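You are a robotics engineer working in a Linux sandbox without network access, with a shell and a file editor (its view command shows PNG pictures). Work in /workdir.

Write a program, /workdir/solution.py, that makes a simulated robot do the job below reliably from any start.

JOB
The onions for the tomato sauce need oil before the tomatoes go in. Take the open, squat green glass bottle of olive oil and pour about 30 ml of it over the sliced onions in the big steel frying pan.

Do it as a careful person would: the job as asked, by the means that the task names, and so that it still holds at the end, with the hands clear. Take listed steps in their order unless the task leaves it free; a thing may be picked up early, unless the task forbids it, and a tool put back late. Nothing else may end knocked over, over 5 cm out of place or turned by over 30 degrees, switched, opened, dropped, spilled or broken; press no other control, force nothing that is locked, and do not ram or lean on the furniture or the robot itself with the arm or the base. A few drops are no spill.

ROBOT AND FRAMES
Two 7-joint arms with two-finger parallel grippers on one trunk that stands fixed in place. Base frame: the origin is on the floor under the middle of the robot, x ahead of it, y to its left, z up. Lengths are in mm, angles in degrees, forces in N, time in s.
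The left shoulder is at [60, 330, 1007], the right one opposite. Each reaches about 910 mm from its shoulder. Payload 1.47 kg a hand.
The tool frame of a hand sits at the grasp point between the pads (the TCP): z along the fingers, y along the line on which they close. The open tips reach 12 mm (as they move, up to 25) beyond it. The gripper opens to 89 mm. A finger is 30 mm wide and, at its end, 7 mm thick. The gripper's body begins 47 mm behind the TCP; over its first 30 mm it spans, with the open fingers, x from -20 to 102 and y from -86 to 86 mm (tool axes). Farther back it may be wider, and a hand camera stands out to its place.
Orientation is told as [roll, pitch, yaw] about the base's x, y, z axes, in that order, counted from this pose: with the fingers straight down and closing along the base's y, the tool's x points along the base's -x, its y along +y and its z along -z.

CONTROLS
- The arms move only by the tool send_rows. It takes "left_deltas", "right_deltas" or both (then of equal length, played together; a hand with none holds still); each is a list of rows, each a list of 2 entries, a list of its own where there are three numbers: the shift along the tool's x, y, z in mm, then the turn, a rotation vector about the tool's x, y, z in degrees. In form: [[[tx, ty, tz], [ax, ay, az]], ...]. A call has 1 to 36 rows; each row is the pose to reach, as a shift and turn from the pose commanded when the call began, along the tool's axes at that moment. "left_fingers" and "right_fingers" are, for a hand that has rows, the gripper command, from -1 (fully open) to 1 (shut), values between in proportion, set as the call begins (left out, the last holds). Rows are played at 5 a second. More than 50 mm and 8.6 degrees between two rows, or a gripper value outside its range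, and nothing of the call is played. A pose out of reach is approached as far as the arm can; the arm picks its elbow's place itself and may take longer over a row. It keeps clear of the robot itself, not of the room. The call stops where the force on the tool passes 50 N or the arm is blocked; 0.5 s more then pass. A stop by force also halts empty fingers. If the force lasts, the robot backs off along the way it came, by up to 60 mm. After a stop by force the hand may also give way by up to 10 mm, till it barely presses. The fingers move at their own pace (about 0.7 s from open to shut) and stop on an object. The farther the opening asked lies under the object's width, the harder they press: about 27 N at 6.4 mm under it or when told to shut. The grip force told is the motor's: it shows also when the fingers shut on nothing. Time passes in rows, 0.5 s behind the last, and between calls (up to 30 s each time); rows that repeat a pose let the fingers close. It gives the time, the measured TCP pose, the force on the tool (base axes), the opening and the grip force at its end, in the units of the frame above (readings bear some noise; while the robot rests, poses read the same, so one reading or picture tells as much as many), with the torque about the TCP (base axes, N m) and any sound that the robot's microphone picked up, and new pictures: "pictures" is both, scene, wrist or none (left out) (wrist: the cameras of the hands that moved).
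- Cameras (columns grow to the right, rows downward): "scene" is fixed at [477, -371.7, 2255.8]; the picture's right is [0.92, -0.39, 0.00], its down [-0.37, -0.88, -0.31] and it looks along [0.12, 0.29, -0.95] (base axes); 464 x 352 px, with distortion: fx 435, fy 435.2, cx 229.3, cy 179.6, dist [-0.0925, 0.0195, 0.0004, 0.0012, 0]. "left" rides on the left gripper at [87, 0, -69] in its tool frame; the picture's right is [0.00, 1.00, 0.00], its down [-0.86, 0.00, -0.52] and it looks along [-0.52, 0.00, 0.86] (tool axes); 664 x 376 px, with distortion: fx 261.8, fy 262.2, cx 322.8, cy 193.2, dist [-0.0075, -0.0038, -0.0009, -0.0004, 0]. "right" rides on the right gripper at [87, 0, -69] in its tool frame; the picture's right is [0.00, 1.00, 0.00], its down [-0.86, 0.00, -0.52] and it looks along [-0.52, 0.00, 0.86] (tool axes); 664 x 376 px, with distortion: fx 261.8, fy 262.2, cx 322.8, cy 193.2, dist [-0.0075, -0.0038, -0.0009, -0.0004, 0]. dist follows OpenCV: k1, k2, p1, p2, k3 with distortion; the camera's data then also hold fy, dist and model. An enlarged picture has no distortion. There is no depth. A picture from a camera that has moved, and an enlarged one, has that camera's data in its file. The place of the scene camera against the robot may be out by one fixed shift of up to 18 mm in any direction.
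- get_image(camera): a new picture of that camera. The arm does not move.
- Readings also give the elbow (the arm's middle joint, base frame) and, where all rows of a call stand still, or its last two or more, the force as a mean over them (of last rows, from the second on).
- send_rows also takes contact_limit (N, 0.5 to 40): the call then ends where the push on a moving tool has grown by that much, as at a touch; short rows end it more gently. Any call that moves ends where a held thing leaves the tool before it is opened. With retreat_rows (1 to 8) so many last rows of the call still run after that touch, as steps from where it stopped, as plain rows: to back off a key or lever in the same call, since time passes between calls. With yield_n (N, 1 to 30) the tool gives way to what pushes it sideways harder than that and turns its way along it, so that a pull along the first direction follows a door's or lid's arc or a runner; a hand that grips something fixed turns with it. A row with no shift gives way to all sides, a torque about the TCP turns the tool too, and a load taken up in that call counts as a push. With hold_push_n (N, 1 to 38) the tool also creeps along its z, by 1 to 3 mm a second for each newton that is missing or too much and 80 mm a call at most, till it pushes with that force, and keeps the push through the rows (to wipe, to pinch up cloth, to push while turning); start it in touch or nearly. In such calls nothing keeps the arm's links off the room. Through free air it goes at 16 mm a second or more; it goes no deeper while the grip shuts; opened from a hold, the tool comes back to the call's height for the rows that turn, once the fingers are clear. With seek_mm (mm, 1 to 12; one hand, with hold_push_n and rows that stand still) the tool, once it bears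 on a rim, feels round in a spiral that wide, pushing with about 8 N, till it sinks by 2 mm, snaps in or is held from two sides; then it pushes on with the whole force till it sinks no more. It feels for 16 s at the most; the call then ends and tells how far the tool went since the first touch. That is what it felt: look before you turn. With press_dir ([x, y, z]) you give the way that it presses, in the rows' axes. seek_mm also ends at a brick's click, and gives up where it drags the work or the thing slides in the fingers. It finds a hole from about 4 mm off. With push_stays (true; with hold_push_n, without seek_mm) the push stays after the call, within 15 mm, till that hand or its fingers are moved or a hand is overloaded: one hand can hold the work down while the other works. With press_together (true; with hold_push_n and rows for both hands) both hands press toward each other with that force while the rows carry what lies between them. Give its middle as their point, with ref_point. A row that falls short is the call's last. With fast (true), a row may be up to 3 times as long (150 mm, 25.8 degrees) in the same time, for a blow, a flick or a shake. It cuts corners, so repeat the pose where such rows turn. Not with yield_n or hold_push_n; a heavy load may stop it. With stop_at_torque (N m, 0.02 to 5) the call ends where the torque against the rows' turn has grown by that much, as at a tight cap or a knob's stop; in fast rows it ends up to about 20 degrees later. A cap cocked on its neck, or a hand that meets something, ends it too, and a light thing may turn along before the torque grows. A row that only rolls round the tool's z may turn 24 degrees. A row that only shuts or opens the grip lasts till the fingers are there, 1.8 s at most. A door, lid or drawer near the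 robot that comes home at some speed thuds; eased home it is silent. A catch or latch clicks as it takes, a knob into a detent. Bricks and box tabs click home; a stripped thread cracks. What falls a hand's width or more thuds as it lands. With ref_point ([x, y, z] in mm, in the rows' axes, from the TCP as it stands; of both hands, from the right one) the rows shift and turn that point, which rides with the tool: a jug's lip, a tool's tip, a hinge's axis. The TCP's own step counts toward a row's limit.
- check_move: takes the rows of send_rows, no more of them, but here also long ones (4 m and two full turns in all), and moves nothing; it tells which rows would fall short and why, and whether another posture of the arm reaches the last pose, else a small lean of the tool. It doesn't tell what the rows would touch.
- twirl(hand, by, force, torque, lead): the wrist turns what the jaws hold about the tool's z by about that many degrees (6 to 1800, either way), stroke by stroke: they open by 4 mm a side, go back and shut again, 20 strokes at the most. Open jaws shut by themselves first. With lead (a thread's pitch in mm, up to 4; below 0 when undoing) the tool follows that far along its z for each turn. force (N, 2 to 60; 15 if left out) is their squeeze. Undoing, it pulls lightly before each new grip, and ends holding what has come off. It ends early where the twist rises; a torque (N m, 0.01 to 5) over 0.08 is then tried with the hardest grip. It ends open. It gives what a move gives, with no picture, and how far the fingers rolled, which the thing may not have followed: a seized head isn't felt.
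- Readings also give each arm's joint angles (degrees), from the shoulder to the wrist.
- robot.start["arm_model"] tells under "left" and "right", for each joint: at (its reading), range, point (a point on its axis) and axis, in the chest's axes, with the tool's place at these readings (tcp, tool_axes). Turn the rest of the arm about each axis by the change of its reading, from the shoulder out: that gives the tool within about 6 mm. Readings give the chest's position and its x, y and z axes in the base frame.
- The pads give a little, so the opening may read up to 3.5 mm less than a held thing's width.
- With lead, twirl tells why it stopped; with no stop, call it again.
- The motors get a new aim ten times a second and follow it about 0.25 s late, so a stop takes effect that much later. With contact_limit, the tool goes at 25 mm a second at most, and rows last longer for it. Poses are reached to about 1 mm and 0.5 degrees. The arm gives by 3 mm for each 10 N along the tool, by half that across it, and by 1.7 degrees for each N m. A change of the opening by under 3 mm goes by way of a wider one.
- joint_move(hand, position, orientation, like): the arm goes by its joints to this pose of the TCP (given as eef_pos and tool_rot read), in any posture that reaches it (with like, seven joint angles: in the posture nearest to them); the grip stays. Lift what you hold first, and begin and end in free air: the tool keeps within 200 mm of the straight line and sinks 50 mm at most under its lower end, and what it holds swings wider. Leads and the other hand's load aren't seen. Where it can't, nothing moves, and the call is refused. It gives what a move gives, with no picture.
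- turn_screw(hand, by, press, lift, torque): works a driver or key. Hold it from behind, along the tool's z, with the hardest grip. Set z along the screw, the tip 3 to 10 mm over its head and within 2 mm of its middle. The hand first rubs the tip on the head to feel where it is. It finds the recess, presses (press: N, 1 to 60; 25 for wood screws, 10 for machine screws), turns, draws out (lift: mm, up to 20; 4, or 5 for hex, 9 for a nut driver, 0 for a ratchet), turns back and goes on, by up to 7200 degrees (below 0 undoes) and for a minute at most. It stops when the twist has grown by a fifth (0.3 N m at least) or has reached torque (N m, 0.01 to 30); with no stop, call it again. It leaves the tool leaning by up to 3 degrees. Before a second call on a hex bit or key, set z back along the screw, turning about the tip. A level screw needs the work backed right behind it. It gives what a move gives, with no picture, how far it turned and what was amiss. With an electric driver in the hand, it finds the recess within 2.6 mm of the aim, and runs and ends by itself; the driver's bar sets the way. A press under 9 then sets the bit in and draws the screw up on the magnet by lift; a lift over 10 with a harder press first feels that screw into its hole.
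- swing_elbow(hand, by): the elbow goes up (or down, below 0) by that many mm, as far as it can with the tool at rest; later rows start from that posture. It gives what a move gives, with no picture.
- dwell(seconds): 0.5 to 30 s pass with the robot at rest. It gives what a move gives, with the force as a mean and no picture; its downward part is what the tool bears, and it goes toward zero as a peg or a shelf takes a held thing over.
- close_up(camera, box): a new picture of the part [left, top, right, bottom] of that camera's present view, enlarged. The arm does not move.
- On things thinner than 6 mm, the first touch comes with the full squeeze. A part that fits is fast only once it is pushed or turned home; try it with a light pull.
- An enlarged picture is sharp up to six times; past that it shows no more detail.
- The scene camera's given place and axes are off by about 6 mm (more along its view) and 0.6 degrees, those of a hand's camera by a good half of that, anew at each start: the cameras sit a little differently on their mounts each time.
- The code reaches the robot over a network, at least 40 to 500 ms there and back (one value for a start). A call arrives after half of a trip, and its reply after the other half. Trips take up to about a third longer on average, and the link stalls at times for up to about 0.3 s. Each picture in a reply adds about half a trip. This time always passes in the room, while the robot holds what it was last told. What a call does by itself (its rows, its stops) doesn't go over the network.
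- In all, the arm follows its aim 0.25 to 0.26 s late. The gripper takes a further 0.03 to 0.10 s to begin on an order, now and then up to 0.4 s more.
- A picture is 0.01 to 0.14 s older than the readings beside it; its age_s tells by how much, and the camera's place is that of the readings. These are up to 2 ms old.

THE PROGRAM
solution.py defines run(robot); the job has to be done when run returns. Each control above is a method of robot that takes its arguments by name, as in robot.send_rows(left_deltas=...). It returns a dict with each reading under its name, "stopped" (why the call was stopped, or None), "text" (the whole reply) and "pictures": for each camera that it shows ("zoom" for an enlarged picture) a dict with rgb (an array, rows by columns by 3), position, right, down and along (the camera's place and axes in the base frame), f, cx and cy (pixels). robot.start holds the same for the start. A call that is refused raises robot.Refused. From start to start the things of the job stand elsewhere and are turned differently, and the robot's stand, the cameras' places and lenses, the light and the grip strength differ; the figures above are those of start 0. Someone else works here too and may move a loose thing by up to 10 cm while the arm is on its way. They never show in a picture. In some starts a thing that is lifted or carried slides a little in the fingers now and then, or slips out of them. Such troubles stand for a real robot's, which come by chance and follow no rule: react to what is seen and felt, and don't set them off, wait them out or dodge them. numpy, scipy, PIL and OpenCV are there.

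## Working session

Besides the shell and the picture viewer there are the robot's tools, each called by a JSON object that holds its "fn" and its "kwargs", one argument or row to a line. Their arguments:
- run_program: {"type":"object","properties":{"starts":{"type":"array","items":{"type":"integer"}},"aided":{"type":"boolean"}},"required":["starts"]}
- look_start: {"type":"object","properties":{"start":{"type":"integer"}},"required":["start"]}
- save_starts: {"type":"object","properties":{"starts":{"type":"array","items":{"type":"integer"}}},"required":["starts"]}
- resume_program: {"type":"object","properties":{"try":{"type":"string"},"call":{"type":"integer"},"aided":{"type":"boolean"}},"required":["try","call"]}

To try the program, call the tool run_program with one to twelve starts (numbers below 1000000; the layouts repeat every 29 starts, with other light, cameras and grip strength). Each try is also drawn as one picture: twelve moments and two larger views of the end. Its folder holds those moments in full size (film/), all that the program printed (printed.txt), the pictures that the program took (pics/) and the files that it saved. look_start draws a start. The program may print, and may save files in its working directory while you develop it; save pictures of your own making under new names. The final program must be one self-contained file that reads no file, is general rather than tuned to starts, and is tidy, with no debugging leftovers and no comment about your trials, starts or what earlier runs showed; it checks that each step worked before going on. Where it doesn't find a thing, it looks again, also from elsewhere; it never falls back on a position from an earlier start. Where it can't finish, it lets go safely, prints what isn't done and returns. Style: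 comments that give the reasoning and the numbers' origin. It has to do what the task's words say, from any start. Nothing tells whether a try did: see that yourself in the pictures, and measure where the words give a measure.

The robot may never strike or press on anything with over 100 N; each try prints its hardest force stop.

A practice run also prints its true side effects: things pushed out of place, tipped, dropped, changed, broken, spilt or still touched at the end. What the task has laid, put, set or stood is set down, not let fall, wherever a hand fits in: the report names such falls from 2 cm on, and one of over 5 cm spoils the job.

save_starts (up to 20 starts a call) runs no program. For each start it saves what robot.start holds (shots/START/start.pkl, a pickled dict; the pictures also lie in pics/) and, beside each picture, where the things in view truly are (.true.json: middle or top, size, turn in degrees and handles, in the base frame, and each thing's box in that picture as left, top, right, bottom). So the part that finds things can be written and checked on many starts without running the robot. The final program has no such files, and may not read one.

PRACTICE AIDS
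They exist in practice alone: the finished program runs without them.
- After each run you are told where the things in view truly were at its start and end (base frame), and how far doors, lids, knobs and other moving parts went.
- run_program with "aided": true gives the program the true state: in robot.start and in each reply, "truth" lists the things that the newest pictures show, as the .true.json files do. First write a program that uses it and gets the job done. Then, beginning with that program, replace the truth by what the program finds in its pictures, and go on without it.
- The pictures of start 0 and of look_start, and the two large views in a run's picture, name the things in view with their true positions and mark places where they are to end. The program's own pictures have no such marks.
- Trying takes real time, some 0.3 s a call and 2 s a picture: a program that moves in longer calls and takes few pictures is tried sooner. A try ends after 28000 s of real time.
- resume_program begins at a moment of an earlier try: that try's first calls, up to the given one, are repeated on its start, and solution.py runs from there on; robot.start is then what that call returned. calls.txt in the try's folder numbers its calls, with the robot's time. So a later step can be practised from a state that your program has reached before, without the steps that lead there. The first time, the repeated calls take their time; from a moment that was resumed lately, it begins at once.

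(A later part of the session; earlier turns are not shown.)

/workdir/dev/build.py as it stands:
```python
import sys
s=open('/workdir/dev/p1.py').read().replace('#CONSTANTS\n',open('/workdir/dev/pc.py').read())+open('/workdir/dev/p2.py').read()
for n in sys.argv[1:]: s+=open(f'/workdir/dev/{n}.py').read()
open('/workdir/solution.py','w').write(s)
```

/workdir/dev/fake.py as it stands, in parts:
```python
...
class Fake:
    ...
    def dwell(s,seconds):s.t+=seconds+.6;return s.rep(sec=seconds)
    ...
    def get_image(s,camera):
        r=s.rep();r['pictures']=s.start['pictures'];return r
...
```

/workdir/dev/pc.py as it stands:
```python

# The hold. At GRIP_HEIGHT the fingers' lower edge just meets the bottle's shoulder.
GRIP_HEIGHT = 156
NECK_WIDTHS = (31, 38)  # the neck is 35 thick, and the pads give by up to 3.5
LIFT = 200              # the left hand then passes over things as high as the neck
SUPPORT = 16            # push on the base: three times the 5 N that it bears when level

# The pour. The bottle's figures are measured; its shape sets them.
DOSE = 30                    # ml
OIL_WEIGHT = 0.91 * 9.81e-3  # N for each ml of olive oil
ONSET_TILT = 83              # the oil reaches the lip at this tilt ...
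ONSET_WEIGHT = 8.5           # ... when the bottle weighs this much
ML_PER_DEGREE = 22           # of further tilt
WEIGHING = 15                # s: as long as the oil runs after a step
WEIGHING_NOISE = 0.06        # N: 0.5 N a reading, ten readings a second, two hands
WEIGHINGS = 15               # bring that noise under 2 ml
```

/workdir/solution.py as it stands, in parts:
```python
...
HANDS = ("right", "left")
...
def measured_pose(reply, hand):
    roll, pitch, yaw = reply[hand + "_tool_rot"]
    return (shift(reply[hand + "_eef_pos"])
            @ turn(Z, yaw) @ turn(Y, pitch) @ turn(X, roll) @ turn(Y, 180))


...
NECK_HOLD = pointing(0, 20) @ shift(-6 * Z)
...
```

{"fn": "run_program", "kwargs": {
  "starts": [311,420,533,648,757,866,971,1189,2299,33012,44100,777777]
}}

```text
start 311: the program ran to its end; ended at 1784 s after 523 calls; force stops 0; side effects: none; picture: runs/028_start311/film.png
truly, at the start (base frame, mm): olive oil bottle middle [668.0, -268.0, 1065.0], turned 175.0 degrees; frying pan middle [710.0, 261.0, 1033.0], turned 32.0 degrees; peeled tomato middle [449.0, -75.0, 1051.0]; tuna can middle [564.0, -507.0, 1103.0], turned 152.0 degrees; onion slice middle [491.0, 135.0, 997.0], turned -128.0 degrees; onion slice middle [504.0, 130.0, 999.0], turned 179.0 degrees; onion slice middle [474.0, 185.0, 1002.0], turned -130.0 degrees; peeled tomato middle [447.0, -97.0, 1024.0]; peeled tomato middle [501.0, -66.0, 1038.0]; parmesan chunk middle [467.0, -396.0, 1013.0], turned 166.0 degrees; onion slice middle [479.0, 226.0, 997.0], turned -158.0 degrees; onion slice middle [517.0, 125.0, 993.0], turned 134.0 degrees; onion slice middle [496.0, 195.0, 993.0], turned 61.0 degrees; peeled tomato middle [423.0, -146.0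, 1025.0]; onion slice middle [550.0, 99.0, 993.0], turned 128.0 degrees; onion slice middle [553.0, 121.0, 997.0], turned -85.0 degrees
truly, at the end (base frame, mm): olive oil bottle middle [667.0, -270.0, 1065.0], turned 174.0 degrees; frying pan middle [710.0, 261.0, 1033.0], turned 32.0 degrees; onion slice middle [553.0, 121.0, 997.0], turned -85.0 degrees; onion slice middle [589.0, 79.0, 999.0], turned -24.0 degrees; onion slice middle [607.0, 128.0, 993.0], turned -7.0 degrees; onion slice middle [582.0, 168.0, 993.0], turned -36.0 degrees; onion slice middle [550.0, 99.0, 993.0], turned 128.0 degrees; onion slice middle [558.0, 179.0, 993.0], turned 11.0 degrees; onion slice middle [502.0, 130.0, 999.0], turned 177.0 degrees; onion slice middle [517.0, 125.0, 993.0], turned 134.0 degrees; onion slice middle [598.0, 63.0, 993.0], turned -93.0 degrees; onion slice middle [491.0, 135.0, 997.0], turned -130.0 degrees; onion slice middle [607.0, 221.0, 993.0], turned 163.0 degrees; onion slice middle [662.0, 78.0, 993.0], turned -138.0 degrees; onion slice middle [684.0, 143.0, 993.0], turned -21.0 degrees; onion slice middle [496.0, 195.0, 993.0], turned 61.0 degrees
Poured about 34 ml of oil.

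start 420: the program ran to its end; ended at 2068 s after 588 calls; force stops 0; side effects: none; picture: runs/028_start420/film.png
truly, at the start (base frame, mm): olive oil bottle middle [668.0, -268.0, 1065.0], turned 175.0 degrees; frying pan middle [710.0, 261.0, 1033.0], turned 32.0 degrees; peeled tomato middle [449.0, -75.0, 1051.0]; onion slice middle [474.0, 185.0, 1002.0], turned -130.0 degrees; onion slice middle [491.0, 135.0, 997.0], turned -128.0 degrees; onion slice middle [504.0, 130.0, 999.0], turned 179.0 degrees; onion slice middle [479.0, 226.0, 997.0], turned -158.0 degrees; onion slice middle [496.0, 195.0, 993.0], turned 61.0 degrees; onion slice middle [517.0, 125.0, 993.0], turned 134.0 degrees; peeled tomato middle [447.0, -97.0, 1024.0]; peeled tomato middle [501.0, -66.0, 1038.0]; onion slice middle [550.0, 99.0, 993.0], turned 128.0 degrees; onion slice middle [553.0, 121.0, 997.0], turned -85.0 degrees; tuna can middle [564.0, -507.0, 1103.0], turned 152.0 degrees; peeled tomato middle [423.0, -146.0, 1025.0]; onion slice middle [558.0, 179.0, 993.0], turned 11.0 degrees
truly, at the end (base frame, mm): olive oil bottle middle [669.0, -267.0, 1065.0], turned 176.0 degrees; frying pan middle [710.0, 261.0, 1033.0], turned 32.0 degrees; onion slice middle [553.0, 121.0, 997.0], turned -85.0 degrees; onion slice middle [589.0, 79.0, 999.0], turned -24.0 degrees; onion slice middle [607.0, 128.0, 993.0], turned -7.0 degrees; onion slice middle [582.0, 168.0, 993.0], turned -37.0 degrees; onion slice middle [550.0, 99.0, 993.0], turned 128.0 degrees; onion slice middle [558.0, 179.0, 993.0], turned 11.0 degrees; onion slice middle [502.0, 130.0, 999.0], turned 177.0 degrees; onion slice middle [517.0, 125.0, 993.0], turned 134.0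 degrees; onion slice middle [598.0, 63.0, 993.0], turned -93.0 degrees; onion slice middle [491.0, 135.0, 997.0], turned -130.0 degrees; onion slice middle [607.0, 221.0, 993.0], turned 163.0 degrees; onion slice middle [662.0, 78.0, 993.0], turned -138.0 degrees; onion slice middle [684.0, 143.0, 993.0], turned -21.0 degrees; onion slice middle [474.0, 185.0, 1002.0], turned -130.0 degrees
Poured about 35 ml of oil.

start 533: the program ran to its end; ended at 2041 s after 621 calls; force stops 0; side effects: none; picture: runs/028_start533/film.png
truly, at the start (base frame, mm): olive oil bottle middle [668.0, -268.0, 1065.0], turned 175.0 degrees; frying pan middle [710.0, 261.0, 1033.0], turned 32.0 degrees; onion slice middle [474.0, 185.0, 1002.0], turned -130.0 degrees; onion slice middle [491.0, 136.0, 997.0], turned -128.0 degrees; onion slice middle [479.0, 226.0, 997.0], turned -158.0 degrees; onion slice middle [504.0, 131.0, 999.0], turned 179.0 degrees; onion slice middle [496.0, 195.0, 993.0], turned 61.0 degrees; onion slice middle [517.0, 126.0, 993.0], turned 134.0 degrees; peeled tomato middle [449.0, -74.0, 1051.0]; onion slice middle [553.0, 121.0, 997.0], turned -85.0 degrees; onion slice middle [550.0, 99.0, 993.0], turned 128.0 degrees; onion slice middle [558.0, 179.0, 993.0], turned 11.0 degrees; onion slice middle [544.0, 249.0, 993.0], turned 137.0 degrees; tuna can middle [564.0, -506.0, 1103.0], turned 152.0 degrees; peeled tomato middle [501.0, -66.0, 1038.0]; onion slice middle [583.0, 169.0, 996.0], turned -41.0 degrees
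truly, at the end (base frame, mm): olive oil bottle middle [659.0, -270.0, 1065.0], turned 161.0 degrees; frying pan middle [710.0, 261.0, 1033.0], turned 32.0 degrees; onion slice middle [553.0, 121.0, 997.0], turned -85.0 degrees; onion slice middle [589.0, 79.0, 999.0], turned -24.0 degrees; onion slice middle [607.0, 128.0, 993.0], turned -7.0 degrees; onion slice middle [582.0, 168.0, 993.0], turned -36.0 degrees; onion slice middle [550.0, 99.0, 993.0], turned 128.0 degrees; onion slice middle [558.0, 180.0, 993.0], turned 11.0 degrees; onion slice middle [502.0, 130.0, 999.0], turned 177.0 degrees; onion slice middle [517.0, 126.0, 993.0], turned 134.0 degrees; onion slice middle [598.0, 63.0, 993.0], turned -93.0 degrees; onion slice middle [491.0, 136.0, 997.0], turned -130.0 degrees; onion slice middle [607.0, 221.0, 993.0], turned 163.0 degrees; onion slice middle [662.0, 79.0, 993.0], turned -138.0 degrees; onion slice middle [474.0, 185.0, 1002.0], turned -130.0 degrees; onion slice middle [496.0, 195.0, 993.0], turned 61.0 degrees
Poured about 30 ml of oil.

start 648: the program ran to its end; ended at 1112 s after 361 calls; force stops 0; side effects: none; picture: runs/028_start648/film.png
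truly, at the start (base frame, mm): olive oil bottle middle [718.0, -268.0, 1065.0], turned 175.0 degrees; frying pan middle [760.0, 262.0, 1033.0], turned 32.0 degrees; onion slice middle [524.0, 185.0, 1002.0], turned -130.0 degrees; peeled tomato middle [499.0, -74.0, 1051.0]; onion slice middle [541.0, 136.0, 997.0], turned -128.0 degrees; onion slice middle [529.0, 226.0, 997.0], turned -158.0 degrees; onion slice middle [554.0, 131.0, 999.0], turned 179.0 degrees; tuna can middle [614.0, -506.0, 1103.0], turned 152.0 degrees; onion slice middle [546.0, 195.0, 993.0], turned 61.0 degrees; parmesan chunk middle [517.0, -395.0, 1013.0], turned 166.0 degrees; onion slice middle [567.0, 126.0, 993.0], turned 134.0 degrees; peeled tomato middle [497.0, -97.0, 1024.0]; peeled tomato middle [551.0, -66.0, 1038.0]; peeled tomato middle [474.0, -146.0, 1025.0]; onion slice middle [600.0, 99.0, 993.0], turned 128.0 degrees; onion slice middle [603.0, 121.0, 997.0], turned -85.0 degrees
truly, at the end (base frame, mm): olive oil bottle middle [718.0, -270.0, 1065.0], turned 176.0 degrees; frying pan middle [760.0, 262.0, 1033.0], turned 32.0 degrees; onion slice middle [553.0, 131.0, 999.0], turned 177.0 degrees; onion slice middle [603.0, 121.0, 997.0], turned -85.0 degrees; onion slice middle [541.0, 136.0, 997.0], turned -129.0 degrees; onion slice middle [567.0, 126.0, 993.0], turned 134.0 degrees; onion slice middle [600.0, 99.0, 993.0], turned 128.0 degrees; onion slice middle [608.0, 179.0, 993.0], turned 11.0 degrees; onion slice middle [639.0, 79.0, 999.0], turned -24.0 degrees; onion slice middle [524.0, 185.0, 1002.0], turned -130.0 degrees; onion slice middle [632.0, 168.0, 993.0], turned -37.0 degrees; onion slice middle [546.0, 195.0, 993.0], turned 61.0 degrees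; onion slice middle [657.0, 128.0, 993.0], turned -7.0 degrees; onion slice middle [648.0, 63.0, 993.0], turned -93.0 degrees; onion slice middle [529.0, 226.0, 997.0], turned -158.0 degrees; onion slice middle [657.0, 222.0, 993.0], turned 163.0 degrees
Poured about 29 ml of oil.

start 757: the program ran to its end; ended at 2220 s after 623 calls; force stops 0; side effects: none; picture: runs/028_start757/film.png
truly, at the start (base frame, mm): olive oil bottle middle [668.0, -318.0, 1065.0], turned 175.0 degrees; frying pan middle [710.0, 211.0, 1033.0], turned 32.0 degrees; onion slice middle [474.0, 135.0, 1002.0], turned -130.0 degrees; onion slice middle [479.0, 176.0, 997.0], turned -158.0 degrees; onion slice middle [491.0, 85.0, 997.0], turned -128.0 degrees; onion slice middle [504.0, 80.0, 999.0], turned 179.0 degrees; onion slice middle [496.0, 145.0, 993.0], turned 61.0 degrees; onion slice middle [517.0, 75.0, 993.0], turned 134.0 degrees; peeled tomato middle [451.0, -122.0, 1052.0]; tuna can middle [564.0, -557.0, 1103.0], turned 152.0 degrees; parmesan chunk middle [467.0, -445.0, 1013.0], turned 166.0 degrees; onion slice middle [553.0, 71.0, 997.0], turned -85.0 degrees; onion slice middle [550.0, 49.0, 993.0], turned 128.0 degrees; onion slice middle [544.0, 198.0, 993.0], turned 137.0 degrees; onion slice middle [558.0, 129.0, 993.0], turned 11.0 degrees; peeled tomato middle [504.0, -114.0, 1039.0]
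truly, at the end (base frame, mm): olive oil bottle middle [665.0, -320.0, 1065.0], turned -180.0 degrees; frying pan middle [710.0, 211.0, 1033.0], turned 32.0 degrees; onion slice middle [582.0, 118.0, 993.0], turned -37.0 degrees; onion slice middle [558.0, 129.0, 993.0], turned 10.0 degrees; onion slice middle [607.0, 171.0, 993.0], turned 163.0 degrees; onion slice middle [553.0, 71.0, 997.0], turned -85.0 degrees; onion slice middle [607.0, 78.0, 993.0], turned -7.0 degrees; onion slice middle [503.0, 80.0, 999.0], turned 177.0 degrees; onion slice middle [544.0, 198.0, 993.0], turned 137.0 degrees; onion slice middle [517.0, 75.0, 993.0], turned 134.0 degrees; onion slice middle [496.0, 145.0, 993.0], turned 61.0 degrees; onion slice middle [550.0, 49.0, 993.0], turned 128.0 degrees; onion slice middle [589.0, 29.0, 999.0], turned -24.0 degrees; onion slice middle [474.0, 135.0, 1002.0], turned -130.0 degrees; onion slice middle [618.0, 218.0, 993.0], turned -138.0 degrees; onion slice middle [491.0, 85.0, 997.0], turned -130.0 degrees
Poured about 30 ml of oil.

start 866: the program ran to its end; ended at 1429 s after 451 calls; force stops 0; side effects: none; picture: runs/028_start866/film.png
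truly, at the start (base frame, mm): olive oil bottle middle [668.0, -268.0, 1065.0], turned 175.0 degrees; frying pan middle [710.0, 261.0, 1033.0], turned 32.0 degrees; onion slice middle [474.0, 185.0, 1002.0], turned -130.0 degrees; onion slice middle [491.0, 136.0, 997.0], turned -128.0 degrees; onion slice middle [479.0, 226.0, 997.0], turned -158.0 degrees; onion slice middle [504.0, 131.0, 999.0], turned 179.0 degrees; onion slice middle [496.0, 195.0, 993.0], turned 61.0 degrees; onion slice middle [517.0, 126.0, 993.0], turned 134.0 degrees; peeled tomato middle [449.0, -74.0, 1051.0]; onion slice middle [553.0, 121.0, 997.0], turned -85.0 degrees; onion slice middle [550.0, 99.0, 993.0], turned 128.0 degrees; onion slice middle [558.0, 179.0, 993.0], turned 11.0 degrees; onion slice middle [544.0, 249.0, 993.0], turned 137.0 degrees; tuna can middle [564.0, -506.0, 1103.0], turned 152.0 degrees; peeled tomato middle [501.0, -66.0, 1038.0]; onion slice middle [583.0, 169.0, 996.0], turned -41.0 degrees
truly, at the end (base frame, mm): olive oil bottle middle [665.0, -268.0, 1065.0], turned 180.0 degrees; frying pan middle [710.0, 261.0, 1033.0], turned 32.0 degrees; onion slice middle [553.0, 121.0, 997.0], turned -85.0 degrees; onion slice middle [589.0, 79.0, 999.0], turned -24.0 degrees; onion slice middle [607.0, 128.0, 993.0], turned -7.0 degrees; onion slice middle [582.0, 168.0, 993.0], turned -37.0 degrees; onion slice middle [550.0, 99.0, 993.0], turned 128.0 degrees; onion slice middle [558.0, 180.0, 993.0], turned 10.0 degrees; onion slice middle [502.0, 130.0, 999.0], turned 177.0 degrees; onion slice middle [517.0, 126.0, 993.0], turned 134.0 degrees; onion slice middle [598.0, 63.0, 993.0], turned -93.0 degrees; onion slice middle [491.0, 136.0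, 997.0], turned -129.0 degrees; onion slice middle [607.0, 221.0, 993.0], turned 163.0 degrees; onion slice middle [662.0, 79.0, 993.0], turned -138.0 degrees; onion slice middle [684.0, 144.0, 993.0], turned -21.0 degrees; onion slice middle [474.0, 185.0, 1002.0], turned -130.0 degrees
Poured about 31 ml of oil.

start 971: the program ran to its end; ended at 2499 s after 699 calls; force stops 0; side effects: none; picture: runs/028_start971/film.png
truly, at the start (base frame, mm): olive oil bottle middle [668.0, -268.0, 1065.0], turned 175.0 degrees; frying pan middle [710.0, 261.0, 1033.0], turned 32.0 degrees; peeled tomato middle [449.0, -74.0, 1051.0]; onion slice middle [474.0, 185.0, 1002.0], turned -130.0 degrees; onion slice middle [491.0, 136.0, 997.0], turned -128.0 degrees; onion slice middle [504.0, 131.0, 999.0], turned 179.0 degrees; onion slice middle [479.0, 226.0, 997.0], turned -158.0 degrees; tuna can middle [564.0, -506.0, 1103.0], turned 152.0 degrees; onion slice middle [496.0, 195.0, 993.0], turned 61.0 degrees; onion slice middle [517.0, 126.0, 993.0], turned 134.0 degrees; peeled tomato middle [447.0, -97.0, 1024.0]; peeled tomato middle [501.0, -66.0, 1038.0]; parmesan chunk middle [467.0, -395.0, 1013.0], turned 166.0 degrees; onion slice middle [550.0, 99.0, 993.0], turned 128.0 degrees; onion slice middle [553.0, 121.0, 997.0], turned -85.0 degrees; peeled tomato middle [424.0, -146.0, 1025.0]
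truly, at the end (base frame, mm): olive oil bottle middle [667.0, -269.0, 1065.0], turned 171.0 degrees; frying pan middle [710.0, 261.0, 1033.0], turned 32.0 degrees; onion slice middle [553.0, 121.0, 997.0], turned -85.0 degrees; onion slice middle [589.0, 79.0, 999.0], turned -24.0 degrees; onion slice middle [582.0, 168.0, 993.0], turned -37.0 degrees; onion slice middle [607.0, 128.0, 993.0], turned -7.0 degrees; onion slice middle [550.0, 99.0, 993.0], turned 128.0 degrees; onion slice middle [558.0, 179.0, 993.0], turned 11.0 degrees; onion slice middle [502.0, 130.0, 999.0], turned 177.0 degrees; onion slice middle [517.0, 126.0, 993.0], turned 134.0 degrees; onion slice middle [598.0, 63.0, 993.0], turned -93.0 degrees; onion slice middle [491.0, 135.0, 997.0], turned -130.0 degrees; onion slice middle [607.0, 221.0, 993.0], turned 163.0 degrees; onion slice middle [662.0, 79.0, 993.0], turned -138.0 degrees; onion slice middle [474.0, 185.0, 1002.0], turned -130.0 degrees; onion slice middle [496.0, 195.0, 993.0], turned 61.0 degrees
Poured about 38 ml of oil.

start 1189: the program ran to its end; ended at 647 s after 204 calls; force stops 0; side effects: oil bottle tipped; spilled 4 ml or g; something was spilt; picture: runs/028_start1189/film.png
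truly, at the start (base frame, mm): olive oil bottle middle [668.0, -318.0, 1065.0], turned 175.0 degrees; frying pan middle [710.0, 211.0, 1033.0], turned 32.0 degrees; onion slice middle [474.0, 135.0, 1002.0], turned -130.0 degrees; onion slice middle [491.0, 85.0, 997.0], turned -128.0 degrees; tuna can middle [564.0, -557.0, 1103.0], turned 152.0 degrees; peeled tomato middle [451.0, -122.0, 1052.0]; onion slice middle [504.0, 80.0, 999.0], turned 179.0 degrees; onion slice middle [479.0, 176.0, 997.0], turned -158.0 degrees; parmesan chunk middle [467.0, -445.0, 1013.0], turned 166.0 degrees; onion slice middle [496.0, 145.0, 993.0], turned 61.0 degrees; onion slice middle [517.0, 75.0, 993.0], turned 134.0 degrees; peeled tomato middle [504.0, -114.0, 1039.0]; peeled tomato middle [450.0, -145.0, 1025.0]; onion slice middle [553.0, 71.0, 997.0], turned -85.0 degrees; onion slice middle [550.0, 49.0, 993.0], turned 128.0 degrees; onion slice middle [558.0, 129.0, 993.0], turned 11.0 degrees
truly, at the end (base frame, mm): olive oil bottle middle [610.0, 73.0, 1136.0], turned -134.0 degrees; frying pan middle [710.0, 211.0, 1033.0], turned 32.0 degrees; onion slice middle [474.0, 135.0, 1002.0], turned -130.0 degrees; onion slice middle [504.0, 80.0, 999.0], turned 179.0 degrees; onion slice middle [496.0, 145.0, 993.0], turned 61.0 degrees; onion slice middle [491.0, 85.0, 997.0], turned -128.0 degrees; onion slice middle [479.0, 176.0, 997.0], turned -158.0 degrees; onion slice middle [661.0, 29.0, 993.0], turned -137.0 degrees; onion slice middle [558.0, 129.0, 993.0], turned 11.0 degrees; onion slice middle [517.0, 75.0, 993.0], turned 134.0 degrees; onion slice middle [553.0, 71.0, 997.0], turned -85.0 degrees; onion slice middle [589.0, 29.0, 999.0], turned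 -24.0 degrees; onion slice middle [583.0, 119.0, 996.0], turned -41.0 degrees; onion slice middle [544.0, 198.0, 993.0], turned 137.0 degrees; onion slice middle [598.0, 13.0, 993.0], turned -93.0 degrees; onion slice middle [607.0, 78.0, 993.0], turned -7.0 degrees
The pouring isn't done: the bottle has slipped out of the hands.
The bottle isn't put back: the left arm stopped in row 8 (right hand): the arm was blocked; the commanded pose is now the measured one.
Poured about 0 ml of oil.

start 2299: the program ran to its end; ended at 1257 s after 378 calls; force stops 0; side effects: none; picture: runs/028_start2299/film.png
truly, at the start (base frame, mm): olive oil bottle middle [718.0, -268.0, 1065.0], turned 175.0 degrees; frying pan middle [760.0, 261.0, 1033.0], turned 32.0 degrees; peeled tomato middle [499.0, -75.0, 1051.0]; onion slice middle [524.0, 185.0, 1002.0], turned -130.0 degrees; onion slice middle [554.0, 130.0, 999.0], turned 179.0 degrees; peeled tomato middle [497.0, -97.0, 1024.0]; onion slice middle [529.0, 226.0, 997.0], turned -158.0 degrees; peeled tomato middle [551.0, -66.0, 1038.0]; onion slice middle [546.0, 195.0, 993.0], turned 61.0 degrees; onion slice middle [567.0, 125.0, 993.0], turned 134.0 degrees; peeled tomato middle [473.0, -146.0, 1025.0]; tuna can middle [614.0, -507.0, 1103.0], turned 152.0 degrees; onion slice middle [600.0, 99.0, 993.0], turned 128.0 degrees; onion slice middle [603.0, 121.0, 997.0], turned -85.0 degrees; peeled tomato middle [518.0, -168.0, 1039.0]; peeled tomato middle [593.0, -82.0, 1032.0]
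truly, at the end (base frame, mm): olive oil bottle middle [707.0, -270.0, 1065.0], turned -177.0 degrees; frying pan middle [760.0, 261.0, 1033.0], turned 32.0 degrees; onion slice middle [553.0, 130.0, 999.0], turned 177.0 degrees; onion slice middle [603.0, 121.0, 997.0], turned -85.0 degrees; onion slice middle [541.0, 135.0, 997.0], turned -129.0 degrees; onion slice middle [567.0, 125.0, 993.0], turned 134.0 degrees; onion slice middle [600.0, 99.0, 993.0], turned 128.0 degrees; onion slice middle [608.0, 179.0, 993.0], turned 11.0 degrees; onion slice middle [524.0, 185.0, 1002.0], turned -130.0 degrees; onion slice middle [639.0, 79.0, 999.0], turned -24.0 degrees; onion slice middle [632.0, 168.0, 993.0], turned -37.0 degrees; onion slice middle [546.0, 195.0, 993.0], turned 61.0 degrees; onion slice middle [657.0, 128.0, 993.0], turned -7.0 degrees; onion slice middle [648.0, 63.0, 993.0], turned -93.0 degrees; onion slice middle [529.0, 226.0, 997.0], turned -158.0 degrees; onion slice middle [657.0, 221.0, 993.0], turned 163.0 degrees
The bottle slipped out; looking for it again.
Poured about 29 ml of oil.

start 33012: the program ran to its end; ended at 1303 s after 398 calls; force stops 0; side effects: none; picture: runs/028_start33012/film.png
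truly, at the start (base frame, mm): olive oil bottle middle [718.0, -268.0, 1065.0], turned 175.0 degrees; frying pan middle [760.0, 262.0, 1033.0], turned 32.0 degrees; peeled tomato middle [499.0, -74.0, 1051.0]; peeled tomato middle [497.0, -97.0, 1024.0]; onion slice middle [541.0, 136.0, 997.0], turned -128.0 degrees; onion slice middle [524.0, 185.0, 1002.0], turned -130.0 degrees; onion slice middle [554.0, 131.0, 999.0], turned 179.0 degrees; peeled tomato middle [551.0, -66.0, 1038.0]; peeled tomato middle [474.0, -146.0, 1025.0]; onion slice middle [529.0, 226.0, 997.0], turned -158.0 degrees; onion slice middle [567.0, 126.0, 993.0], turned 134.0 degrees; onion slice middle [546.0, 195.0, 993.0], turned 61.0 degrees; tuna can middle [614.0, -506.0, 1103.0], turned 152.0 degrees; peeled tomato middle [518.0, -167.0, 1039.0]; parmesan chunk middle [517.0, -395.0, 1013.0], turned 166.0 degrees; onion slice middle [600.0, 99.0, 993.0], turned 128.0 degrees
truly, at the end (base frame, mm): olive oil bottle middle [716.0, -268.0, 1065.0], turned 173.0 degrees; frying pan middle [760.0, 262.0, 1033.0], turned 32.0 degrees; onion slice middle [553.0, 131.0, 999.0], turned 177.0 degrees; onion slice middle [603.0, 121.0, 997.0], turned -85.0 degrees; onion slice middle [541.0, 136.0, 997.0], turned -129.0 degrees; onion slice middle [567.0, 126.0, 993.0], turned 134.0 degrees; onion slice middle [600.0, 99.0, 993.0], turned 128.0 degrees; onion slice middle [608.0, 180.0, 993.0], turned 10.0 degrees; onion slice middle [639.0, 79.0, 999.0], turned -24.0 degrees; onion slice middle [524.0, 185.0, 1002.0], turned -130.0 degrees; onion slice middle [632.0, 168.0, 993.0], turned -37.0 degrees; onion slice middle [546.0, 195.0, 993.0], turned 61.0 degrees; onion slice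 middle [657.0, 128.0, 993.0], turned -7.0 degrees; onion slice middle [648.0, 63.0, 993.0], turned -93.0 degrees; onion slice middle [529.0, 226.0, 997.0], turned -158.0 degrees; onion slice middle [657.0, 222.0, 993.0], turned 163.0 degrees
Poured about 28 ml of oil.

start 44100: the program ran to its end; ended at 1692 s after 515 calls; force stops 0; side effects: none; picture: runs/028_start44100/film.png
truly, at the start (base frame, mm): olive oil bottle middle [668.0, -268.0, 1065.0], turned 175.0 degrees; frying pan middle [710.0, 261.0, 1033.0], turned 32.0 degrees; peeled tomato middle [449.0, -75.0, 1051.0]; onion slice middle [474.0, 185.0, 1002.0], turned -130.0 degrees; onion slice middle [491.0, 135.0, 997.0], turned -128.0 degrees; onion slice middle [504.0, 130.0, 999.0], turned 179.0 degrees; onion slice middle [479.0, 226.0, 997.0], turned -158.0 degrees; tuna can middle [564.0, -507.0, 1103.0], turned 152.0 degrees; onion slice middle [496.0, 195.0, 993.0], turned 61.0 degrees; onion slice middle [517.0, 125.0, 993.0], turned 134.0 degrees; peeled tomato middle [447.0, -97.0, 1024.0]; peeled tomato middle [501.0, -66.0, 1038.0]; parmesan chunk middle [467.0, -396.0, 1013.0], turned 166.0 degrees; onion slice middle [550.0, 99.0, 993.0], turned 128.0 degrees; onion slice middle [553.0, 121.0, 997.0], turned -85.0 degrees; peeled tomato middle [423.0, -146.0, 1025.0]
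truly, at the end (base frame, mm): olive oil bottle middle [666.0, -268.0, 1065.0], turned 179.0 degrees; frying pan middle [710.0, 261.0, 1033.0], turned 32.0 degrees; onion slice middle [553.0, 121.0, 997.0], turned -85.0 degrees; onion slice middle [589.0, 79.0, 999.0], turned -24.0 degrees; onion slice middle [607.0, 128.0, 993.0], turned -7.0 degrees; onion slice middle [583.0, 168.0, 993.0], turned -36.0 degrees; onion slice middle [550.0, 99.0, 993.0], turned 128.0 degrees; onion slice middle [558.0, 179.0, 993.0], turned 11.0 degrees; onion slice middle [502.0, 130.0, 999.0], turned 177.0 degrees; onion slice middle [517.0, 125.0, 993.0], turned 134.0 degrees; onion slice middle [598.0, 63.0, 993.0], turned -93.0 degrees; onion slice middle [491.0, 135.0, 997.0], turned -130.0 degrees; onion slice middle [607.0, 221.0, 993.0], turned 163.0 degrees; onion slice middle [662.0, 78.0, 993.0], turned -138.0 degrees; onion slice middle [684.0, 143.0, 993.0], turned -21.0 degrees; onion slice middle [474.0, 185.0, 1002.0], turned -130.0 degrees
Poured about 33 ml of oil.

start 777777: the program ran to its end; ended at 2053 s after 615 calls; force stops 0; side effects: none; picture: runs/028_start777777/film.png
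truly, at the start (base frame, mm): olive oil bottle middle [668.0, -268.0, 1065.0], turned 175.0 degrees; frying pan middle [710.0, 261.0, 1033.0], turned 32.0 degrees; peeled tomato middle [449.0, -74.0, 1051.0]; onion slice middle [491.0, 136.0, 997.0], turned -128.0 degrees; onion slice middle [504.0, 131.0, 999.0], turned 179.0 degrees; onion slice middle [474.0, 185.0, 1002.0], turned -130.0 degrees; peeled tomato middle [447.0, -97.0, 1024.0]; peeled tomato middle [501.0, -66.0, 1038.0]; onion slice middle [517.0, 126.0, 993.0], turned 134.0 degrees; onion slice middle [479.0, 226.0, 997.0], turned -158.0 degrees; onion slice middle [496.0, 195.0, 993.0], turned 61.0 degrees; peeled tomato middle [424.0, -146.0, 1025.0]; tuna can middle [564.0, -506.0, 1103.0], turned 152.0 degrees; onion slice middle [550.0, 99.0, 993.0], turned 128.0 degrees; onion slice middle [553.0, 121.0, 997.0], turned -85.0 degrees; peeled tomato middle [543.0, -82.0, 1032.0]
truly, at the end (base frame, mm): olive oil bottle middle [658.0, -271.0, 1065.0], turned -175.0 degrees; frying pan middle [710.0, 261.0, 1033.0], turned 32.0 degrees; onion slice middle [553.0, 121.0, 997.0], turned -85.0 degrees; onion slice middle [589.0, 79.0, 999.0], turned -24.0 degrees; onion slice middle [582.0, 168.0, 993.0], turned -36.0 degrees; onion slice middle [607.0, 128.0, 993.0], turned -7.0 degrees; onion slice middle [550.0, 99.0, 993.0], turned 128.0 degrees; onion slice middle [558.0, 180.0, 993.0], turned 11.0 degrees; onion slice middle [502.0, 130.0, 999.0], turned 177.0 degrees; onion slice middle [517.0, 126.0, 993.0], turned 134.0 degrees; onion slice middle [598.0, 63.0, 993.0], turned -93.0 degrees; onion slice middle [491.0, 136.0, 997.0], turned -130.0 degrees; onion slice middle [607.0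, 221.0, 993.0], turned 163.0 degrees; onion slice middle [662.0, 79.0, 993.0], turned -138.0 degrees; onion slice middle [474.0, 185.0, 1002.0], turned -130.0 degrees; onion slice middle [496.0, 195.0, 993.0], turned 61.0 degrees
The bottle slipped out; looking for it again.
Poured about 33 ml of oil.
```

View /workdir/runs/028_start1189/film.png

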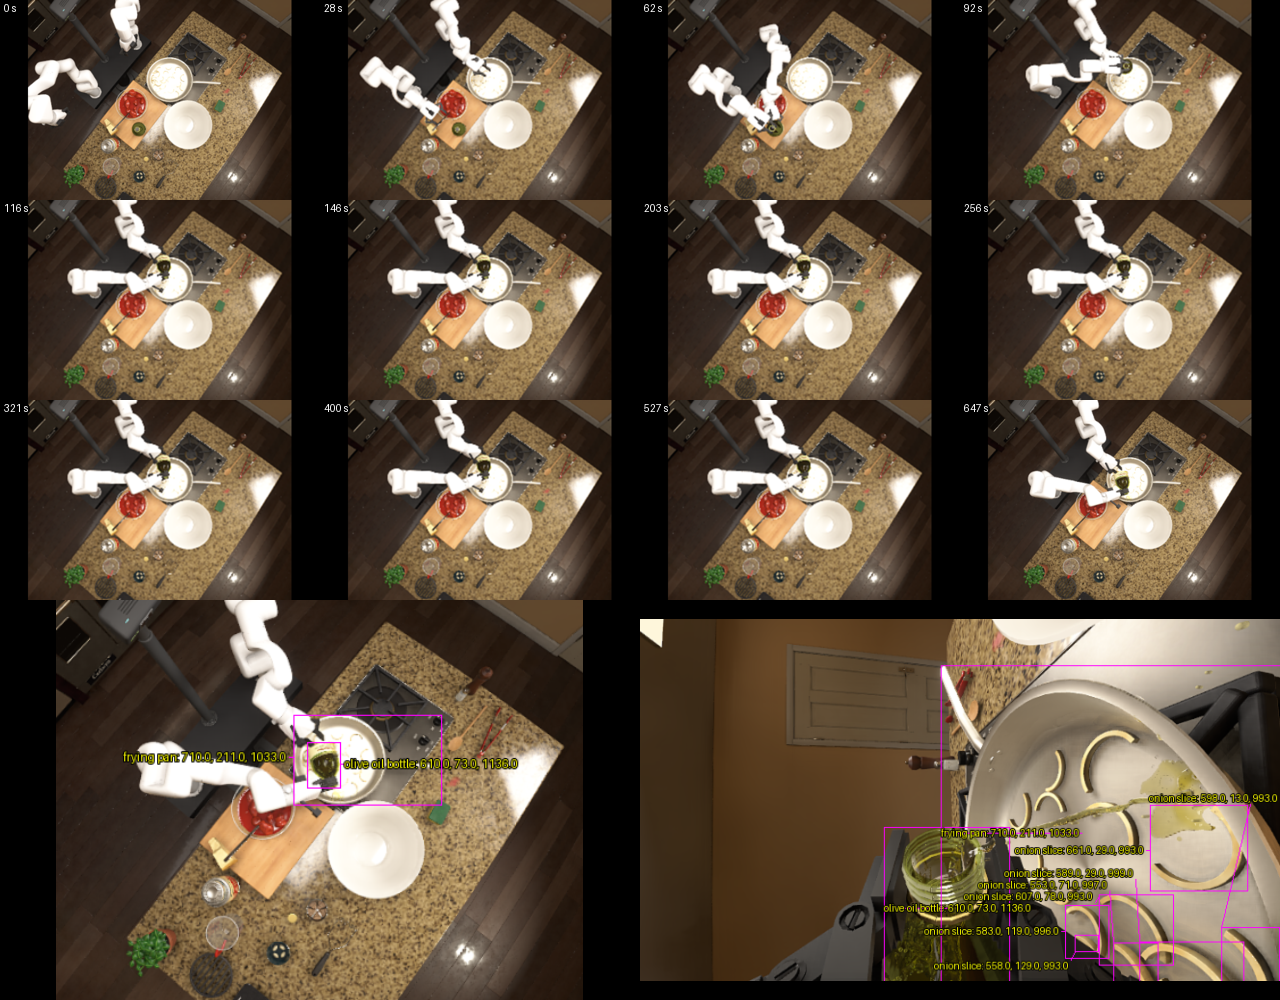

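```bash
cd /workdir; cat runs/028_start1189/calls.txt | awk '{printf "%s:%s%s ", $1,$2,substr($4,1,1)}'; echo; ls runs/028_start1189/film runs/028_start1189/pics; cd dev; python pud.py right ../runs/028_start*
```

```text
1:2.7s 2:6.5s 3:6.8g 4:12.6s 5:15.0s 6:17.2s 7:20.1s 8:24.4s 9:24.7g 10:28.4s 11:28.7g 12:31.5s 13:31.8g 14:36.3s 15:38.7s 16:41.8s 17:46.4s 18:47.8s 19:50.4s 20:52.8s 21:56.2s 22:57.6s 23:58.9d 24:60.3s 25:61.5d 26:69.0s 27:69.3g 28:73.2d 29:77.0d 30:80.8d 31:84.6d 32:88.4d 33:91.7s 34:92.9d 35:96.1s 36:97.4d 37:98.8s 38:100.1d 39:103.3s 40:104.6d 41:106.0s 42:107.3d 43:108.8s 44:110.0d 45:112.4s 46:114.5s 47:115.7d 48:119.5d 49:123.3d 50:127.1d 51:130.9d 52:134.7d 53:138.5d 54:142.2d 55:146.0d 56:149.8d 57:153.7d 58:157.4d 59:161.3d 60:165.1d 61:168.9d 62:172.7d 63:176.5d 64:180.4d 65:184.2d 66:188.0d 67:191.8d 68:195.6d 69:199.3d 70:203.2d 71:207.0d 72:210.8d 73:214.6d 74:218.4d 75:222.3d 76:226.0d 77:229.8d 78:233.7d 79:237.4d 80:241.2d 81:245.0d 82:248.8d 83:252.6d 84:256.4d 85:260.2d 86:264.0d 87:267.8d 88:271.6d 89:275.4d 90:279.1d 91:282.9d 92:286.7d 93:290.5d 94:294.2d 95:298.0d 96:301.8d 97:305.6d 98:309.4d 99:313.2d 100:316.9d 101:320.7d 102:324.5d 103:328.3d 104:332.1d 105:335.9d 106:339.7d 107:343.5d 108:347.3d 109:351.1d 110:354.9d 111:358.7d 112:362.5d 113:366.3d 114:370.1d 115:373.9d 116:377.6d 117:381.4d 118:385.2d 119:389.0d 120:392.7d 121:396.5d 122:400.3d 123:401.7s 124:403.0d 125:406.8d 126:410.6d 127:414.4d 128:418.1d 129:421.9d 130:423.3s 131:424.6d 132:428.4d 133:432.2d 134:436.0d 135:439.8d 136:443.6d 137:444.9s 138:446.2d 139:450.0d 140:453.8d 141:457.6d 142:461.4d 143:465.3d 144:466.6s 145:468.2s 146:469.6d 147:471.0s 148:472.3d 149:476.2d 150:480.1d 151:483.9d 152:487.6d 153:491.4d 154:492.8s 155:494.1d 156:498.0d 157:501.8d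 158:505.6d 159:509.4d 160:513.1d 161:514.5s 162:515.8d 163:519.6d 164:523.4d 165:527.2d 166:531.0d 167:534.8d 168:536.2s 169:537.4d 170:541.3d 171:545.1d 172:548.9d 173:552.7d 174:556.5d 175:558.0s 176:559.3d 177:563.1d 178:566.9d 179:570.7d 180:574.5d 181:578.3d 182:579.7s 183:581.0d 184:584.9d 185:588.7d 186:592.4d 187:596.3d 188:600.1d 189:601.5s 190:602.8d 191:606.7d 192:610.5d 193:614.3d 194:618.1d 195:621.9d 196:623.3s 197:624.6d 198:628.4d 199:632.2d 200:636.0d 201:639.8d 202:643.6d 203:645.0s 204:647.3s 
runs/028_start1189/film:
00_0s.png
01_28s.png
02_62s.png
03_92s.png
04_116s.png
05_146s.png
06_203s.png
07_256s.png
08_321s.png
09_400s.png
10_527s.png
11_647s.png

runs/028_start1189/pics:
000_left.json
000_left.png
000_right.json
000_right.png
000_scene.json
000_scene.png
004_left.json
004_left.png
012_right.json
012_right.png
015_right.json
015_right.png
017_right.json
017_right.png
037_right.json
037_right.png
start1189 129cm2 ['0']
start2299 103cm2 ['29']
start311 117cm2 ['34']
start33012 107cm2 ['28']
start420 123cm2 ['35']
start44100 122cm2 ['33']
start533 106cm2 ['30']
start648 103cm2 ['29']
start757 98cm2 ['30']
start777777 114cm2 ['33']
start866 106cm2 ['31']
start971 143cm2 ['38']
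```

```bash
cd /workdir/dev; cp ../solution.py final_028.py; cat > e9.py <<'EOF'


def run(robot):
    def pr(tag, L):
        print(tag, L['time'], L['stopped'], *[f"{h} {L[h+'_eef_pos']} {L[h+'_tool_rot']} F{L.get(h+'_mean force', L[h+'_contact_force'])} T{L[h+'_torque']} w{L[h+'_width']} g{L[h+'_grasp_force']}" for h in HANDS])
        for t in L.get('truth',[]):
            if 'oil bottle' in t['name']:
                P = measured_pose(L, 'right') @ inv(NECK_HOLD)
                print('  tilt',t['tilt'],t['centre'],'rel',(inv(P) @ np.r_[t['centre'], 1])[:3].round(1))
    pr('start', robot.start);print(robot.start['text'][:600])
    pr('dwell', robot.dwell(seconds=2))
    pr('img',robot.get_image(camera='right'));robot.get_image(camera='left')
EOF
python build.py e9
```

```text
(no output)
```

{"fn": "resume_program", "kwargs": {
  "try": "028_start1189",
  "call": 203,
  "aided": true
}}

```text
start 1189: the program crashed; ended at 648 s after 2 calls; force stops 0; side effects: oil bottle tipped; picture: runs/029_start1189/film.png
truly, at the start (base frame, mm): olive oil bottle middle [668.0, -318.0, 1065.0], turned 175.0 degrees; frying pan middle [710.0, 211.0, 1033.0], turned 32.0 degrees; onion slice middle [474.0, 135.0, 1002.0], turned -130.0 degrees; onion slice middle [491.0, 85.0, 997.0], turned -128.0 degrees; tuna can middle [564.0, -557.0, 1103.0], turned 152.0 degrees; peeled tomato middle [451.0, -122.0, 1052.0]; onion slice middle [504.0, 80.0, 999.0], turned 179.0 degrees; onion slice middle [479.0, 176.0, 997.0], turned -158.0 degrees; parmesan chunk middle [467.0, -445.0, 1013.0], turned 166.0 degrees; onion slice middle [496.0, 145.0, 993.0], turned 61.0 degrees; onion slice middle [517.0, 75.0, 993.0], turned 134.0 degrees;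 peeled tomato middle [504.0, -114.0, 1039.0]; peeled tomato middle [450.0, -145.0, 1025.0]; onion slice middle [553.0, 71.0, 997.0], turned -85.0 degrees; onion slice middle [550.0, 49.0, 993.0], turned 128.0 degrees; onion slice middle [558.0, 129.0, 993.0], turned 11.0 degrees
truly, at the end (base frame, mm): olive oil bottle middle [542.0, 169.0, 1145.0], turned -138.0 degrees; frying pan middle [710.0, 211.0, 1033.0], turned 32.0 degrees; onion slice middle [479.0, 176.0, 997.0], turned -158.0 degrees; onion slice middle [583.0, 119.0, 996.0], turned -41.0 degrees; onion slice middle [558.0, 129.0, 993.0], turned 11.0 degrees; onion slice middle [607.0, 78.0, 993.0], turned -7.0 degrees; onion slice middle [553.0, 71.0, 997.0], turned -85.0 degrees; onion slice middle [545.0, 242.0, 993.0], turned -42.0 degrees; onion slice middle [607.0, 171.0, 993.0], turned 163.0 degrees; onion slice middle [544.0, 198.0, 993.0], turned 137.0 degrees; onion slice middle [474.0, 135.0, 1002.0], turned -130.0 degrees; onion slice middle [496.0, 145.0, 993.0], turned 61.0 degrees; onion slice middle [589.0, 29.0, 999.0], turned -24.0 degrees; onion slice middle [550.0, 49.0, 993.0], turned 128.0 degrees; onion slice middle [504.0, 80.0, 999.0], turned 179.0 degrees; onion slice middle [517.0, 75.0, 993.0], turned 134.0 degrees
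start 645.0 None right [591.4, 116.1, 1164.4] [-80.2, 3.9, 155.4] F[12.65, -13.15, -9.51] T[-0.89, -0.88, -0.14] w38.1 g22.6 left [462.6, 239.2, 1152.2] [-47.1, 6.6, 137.6] F[-12.35, 13.31, 1.32] T[-0.09, -0.11, 0.27] w45.2 g2.0
  tilt 74 [542.0, 169.0, 1145.0] rel [ -1.1  -9.9 -72.1]
time: 645.0
left_eef_pos: [462.6, 239.2, 1152.2]
left_tool_rot: [-47.1, 6.6, 137.6]
left_contact_force: [-12.3, 13.3, 1.3]
left_mean force: [-12.35, 13.31, 1.32]
left_torque: [-0.09, -0.11, 0.27]
left_width: 45.2
left_grasp_force: 2.0
left_joint angles: [27.3, -27.1, 6.4, 125.8, -45.1, 72.3, 4.7]
left_elbow: [-19.1, 366.6, 1294.3]
right_eef_pos: [591.4, 116.1, 1164.4]
right_tool_rot: [-80.2, 3.9, 155.4]
right_contact_force: [12.6, -14.1, -9.7]
right_mean force: [12.65, -13.15, -9.51]
right_torque: [-0.89, -0.88, -0.14]
right_width: 38.1
right_grasp_force: 22.6
right_joint angles: [6.1, 11.8, 3
dwell 647.8 None right [591.4, 116.1, 1164.4] [-80.2, 3.9, 155.4] F[12.58, -13.4, -9.86] T[-0.87, -0.76, -0.13] w38.1 g23.1 left [462.6, 239.2, 1152.2] [-47.1, 6.6, 137.6] F[-12.79, 13.62, 1.38] T[-0.04, -0.11, 0.27] w45.2 g2.3
  tilt 74 [542.0, 169.0, 1145.0] rel [ -1.1  -9.9 -72.1]
Traceback (most recent call last):
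  File "solution.py", line 734, in run
    pr('img',robot.get_image(camera='right'));robot.get_image(camera='left')
    ~~^^^^^^^^^^^^^^^^^^^^^^^^^^^^^^^^^^^^^^^
  File "solution.py", line 727, in pr
    print(tag, L['time'], L['stopped'], *[f"{h} {L[h+'_eef_pos']} {L[h+'_tool_rot']} F{L.get(h+'_mean force', L[h+'_contact_force'])} T{L[h+'_torque']} w{L[h+'_width']} g{L[h+'_grasp_force']}" for h in HANDS])
               ~^^^^^^^^
KeyError: 'time'
```

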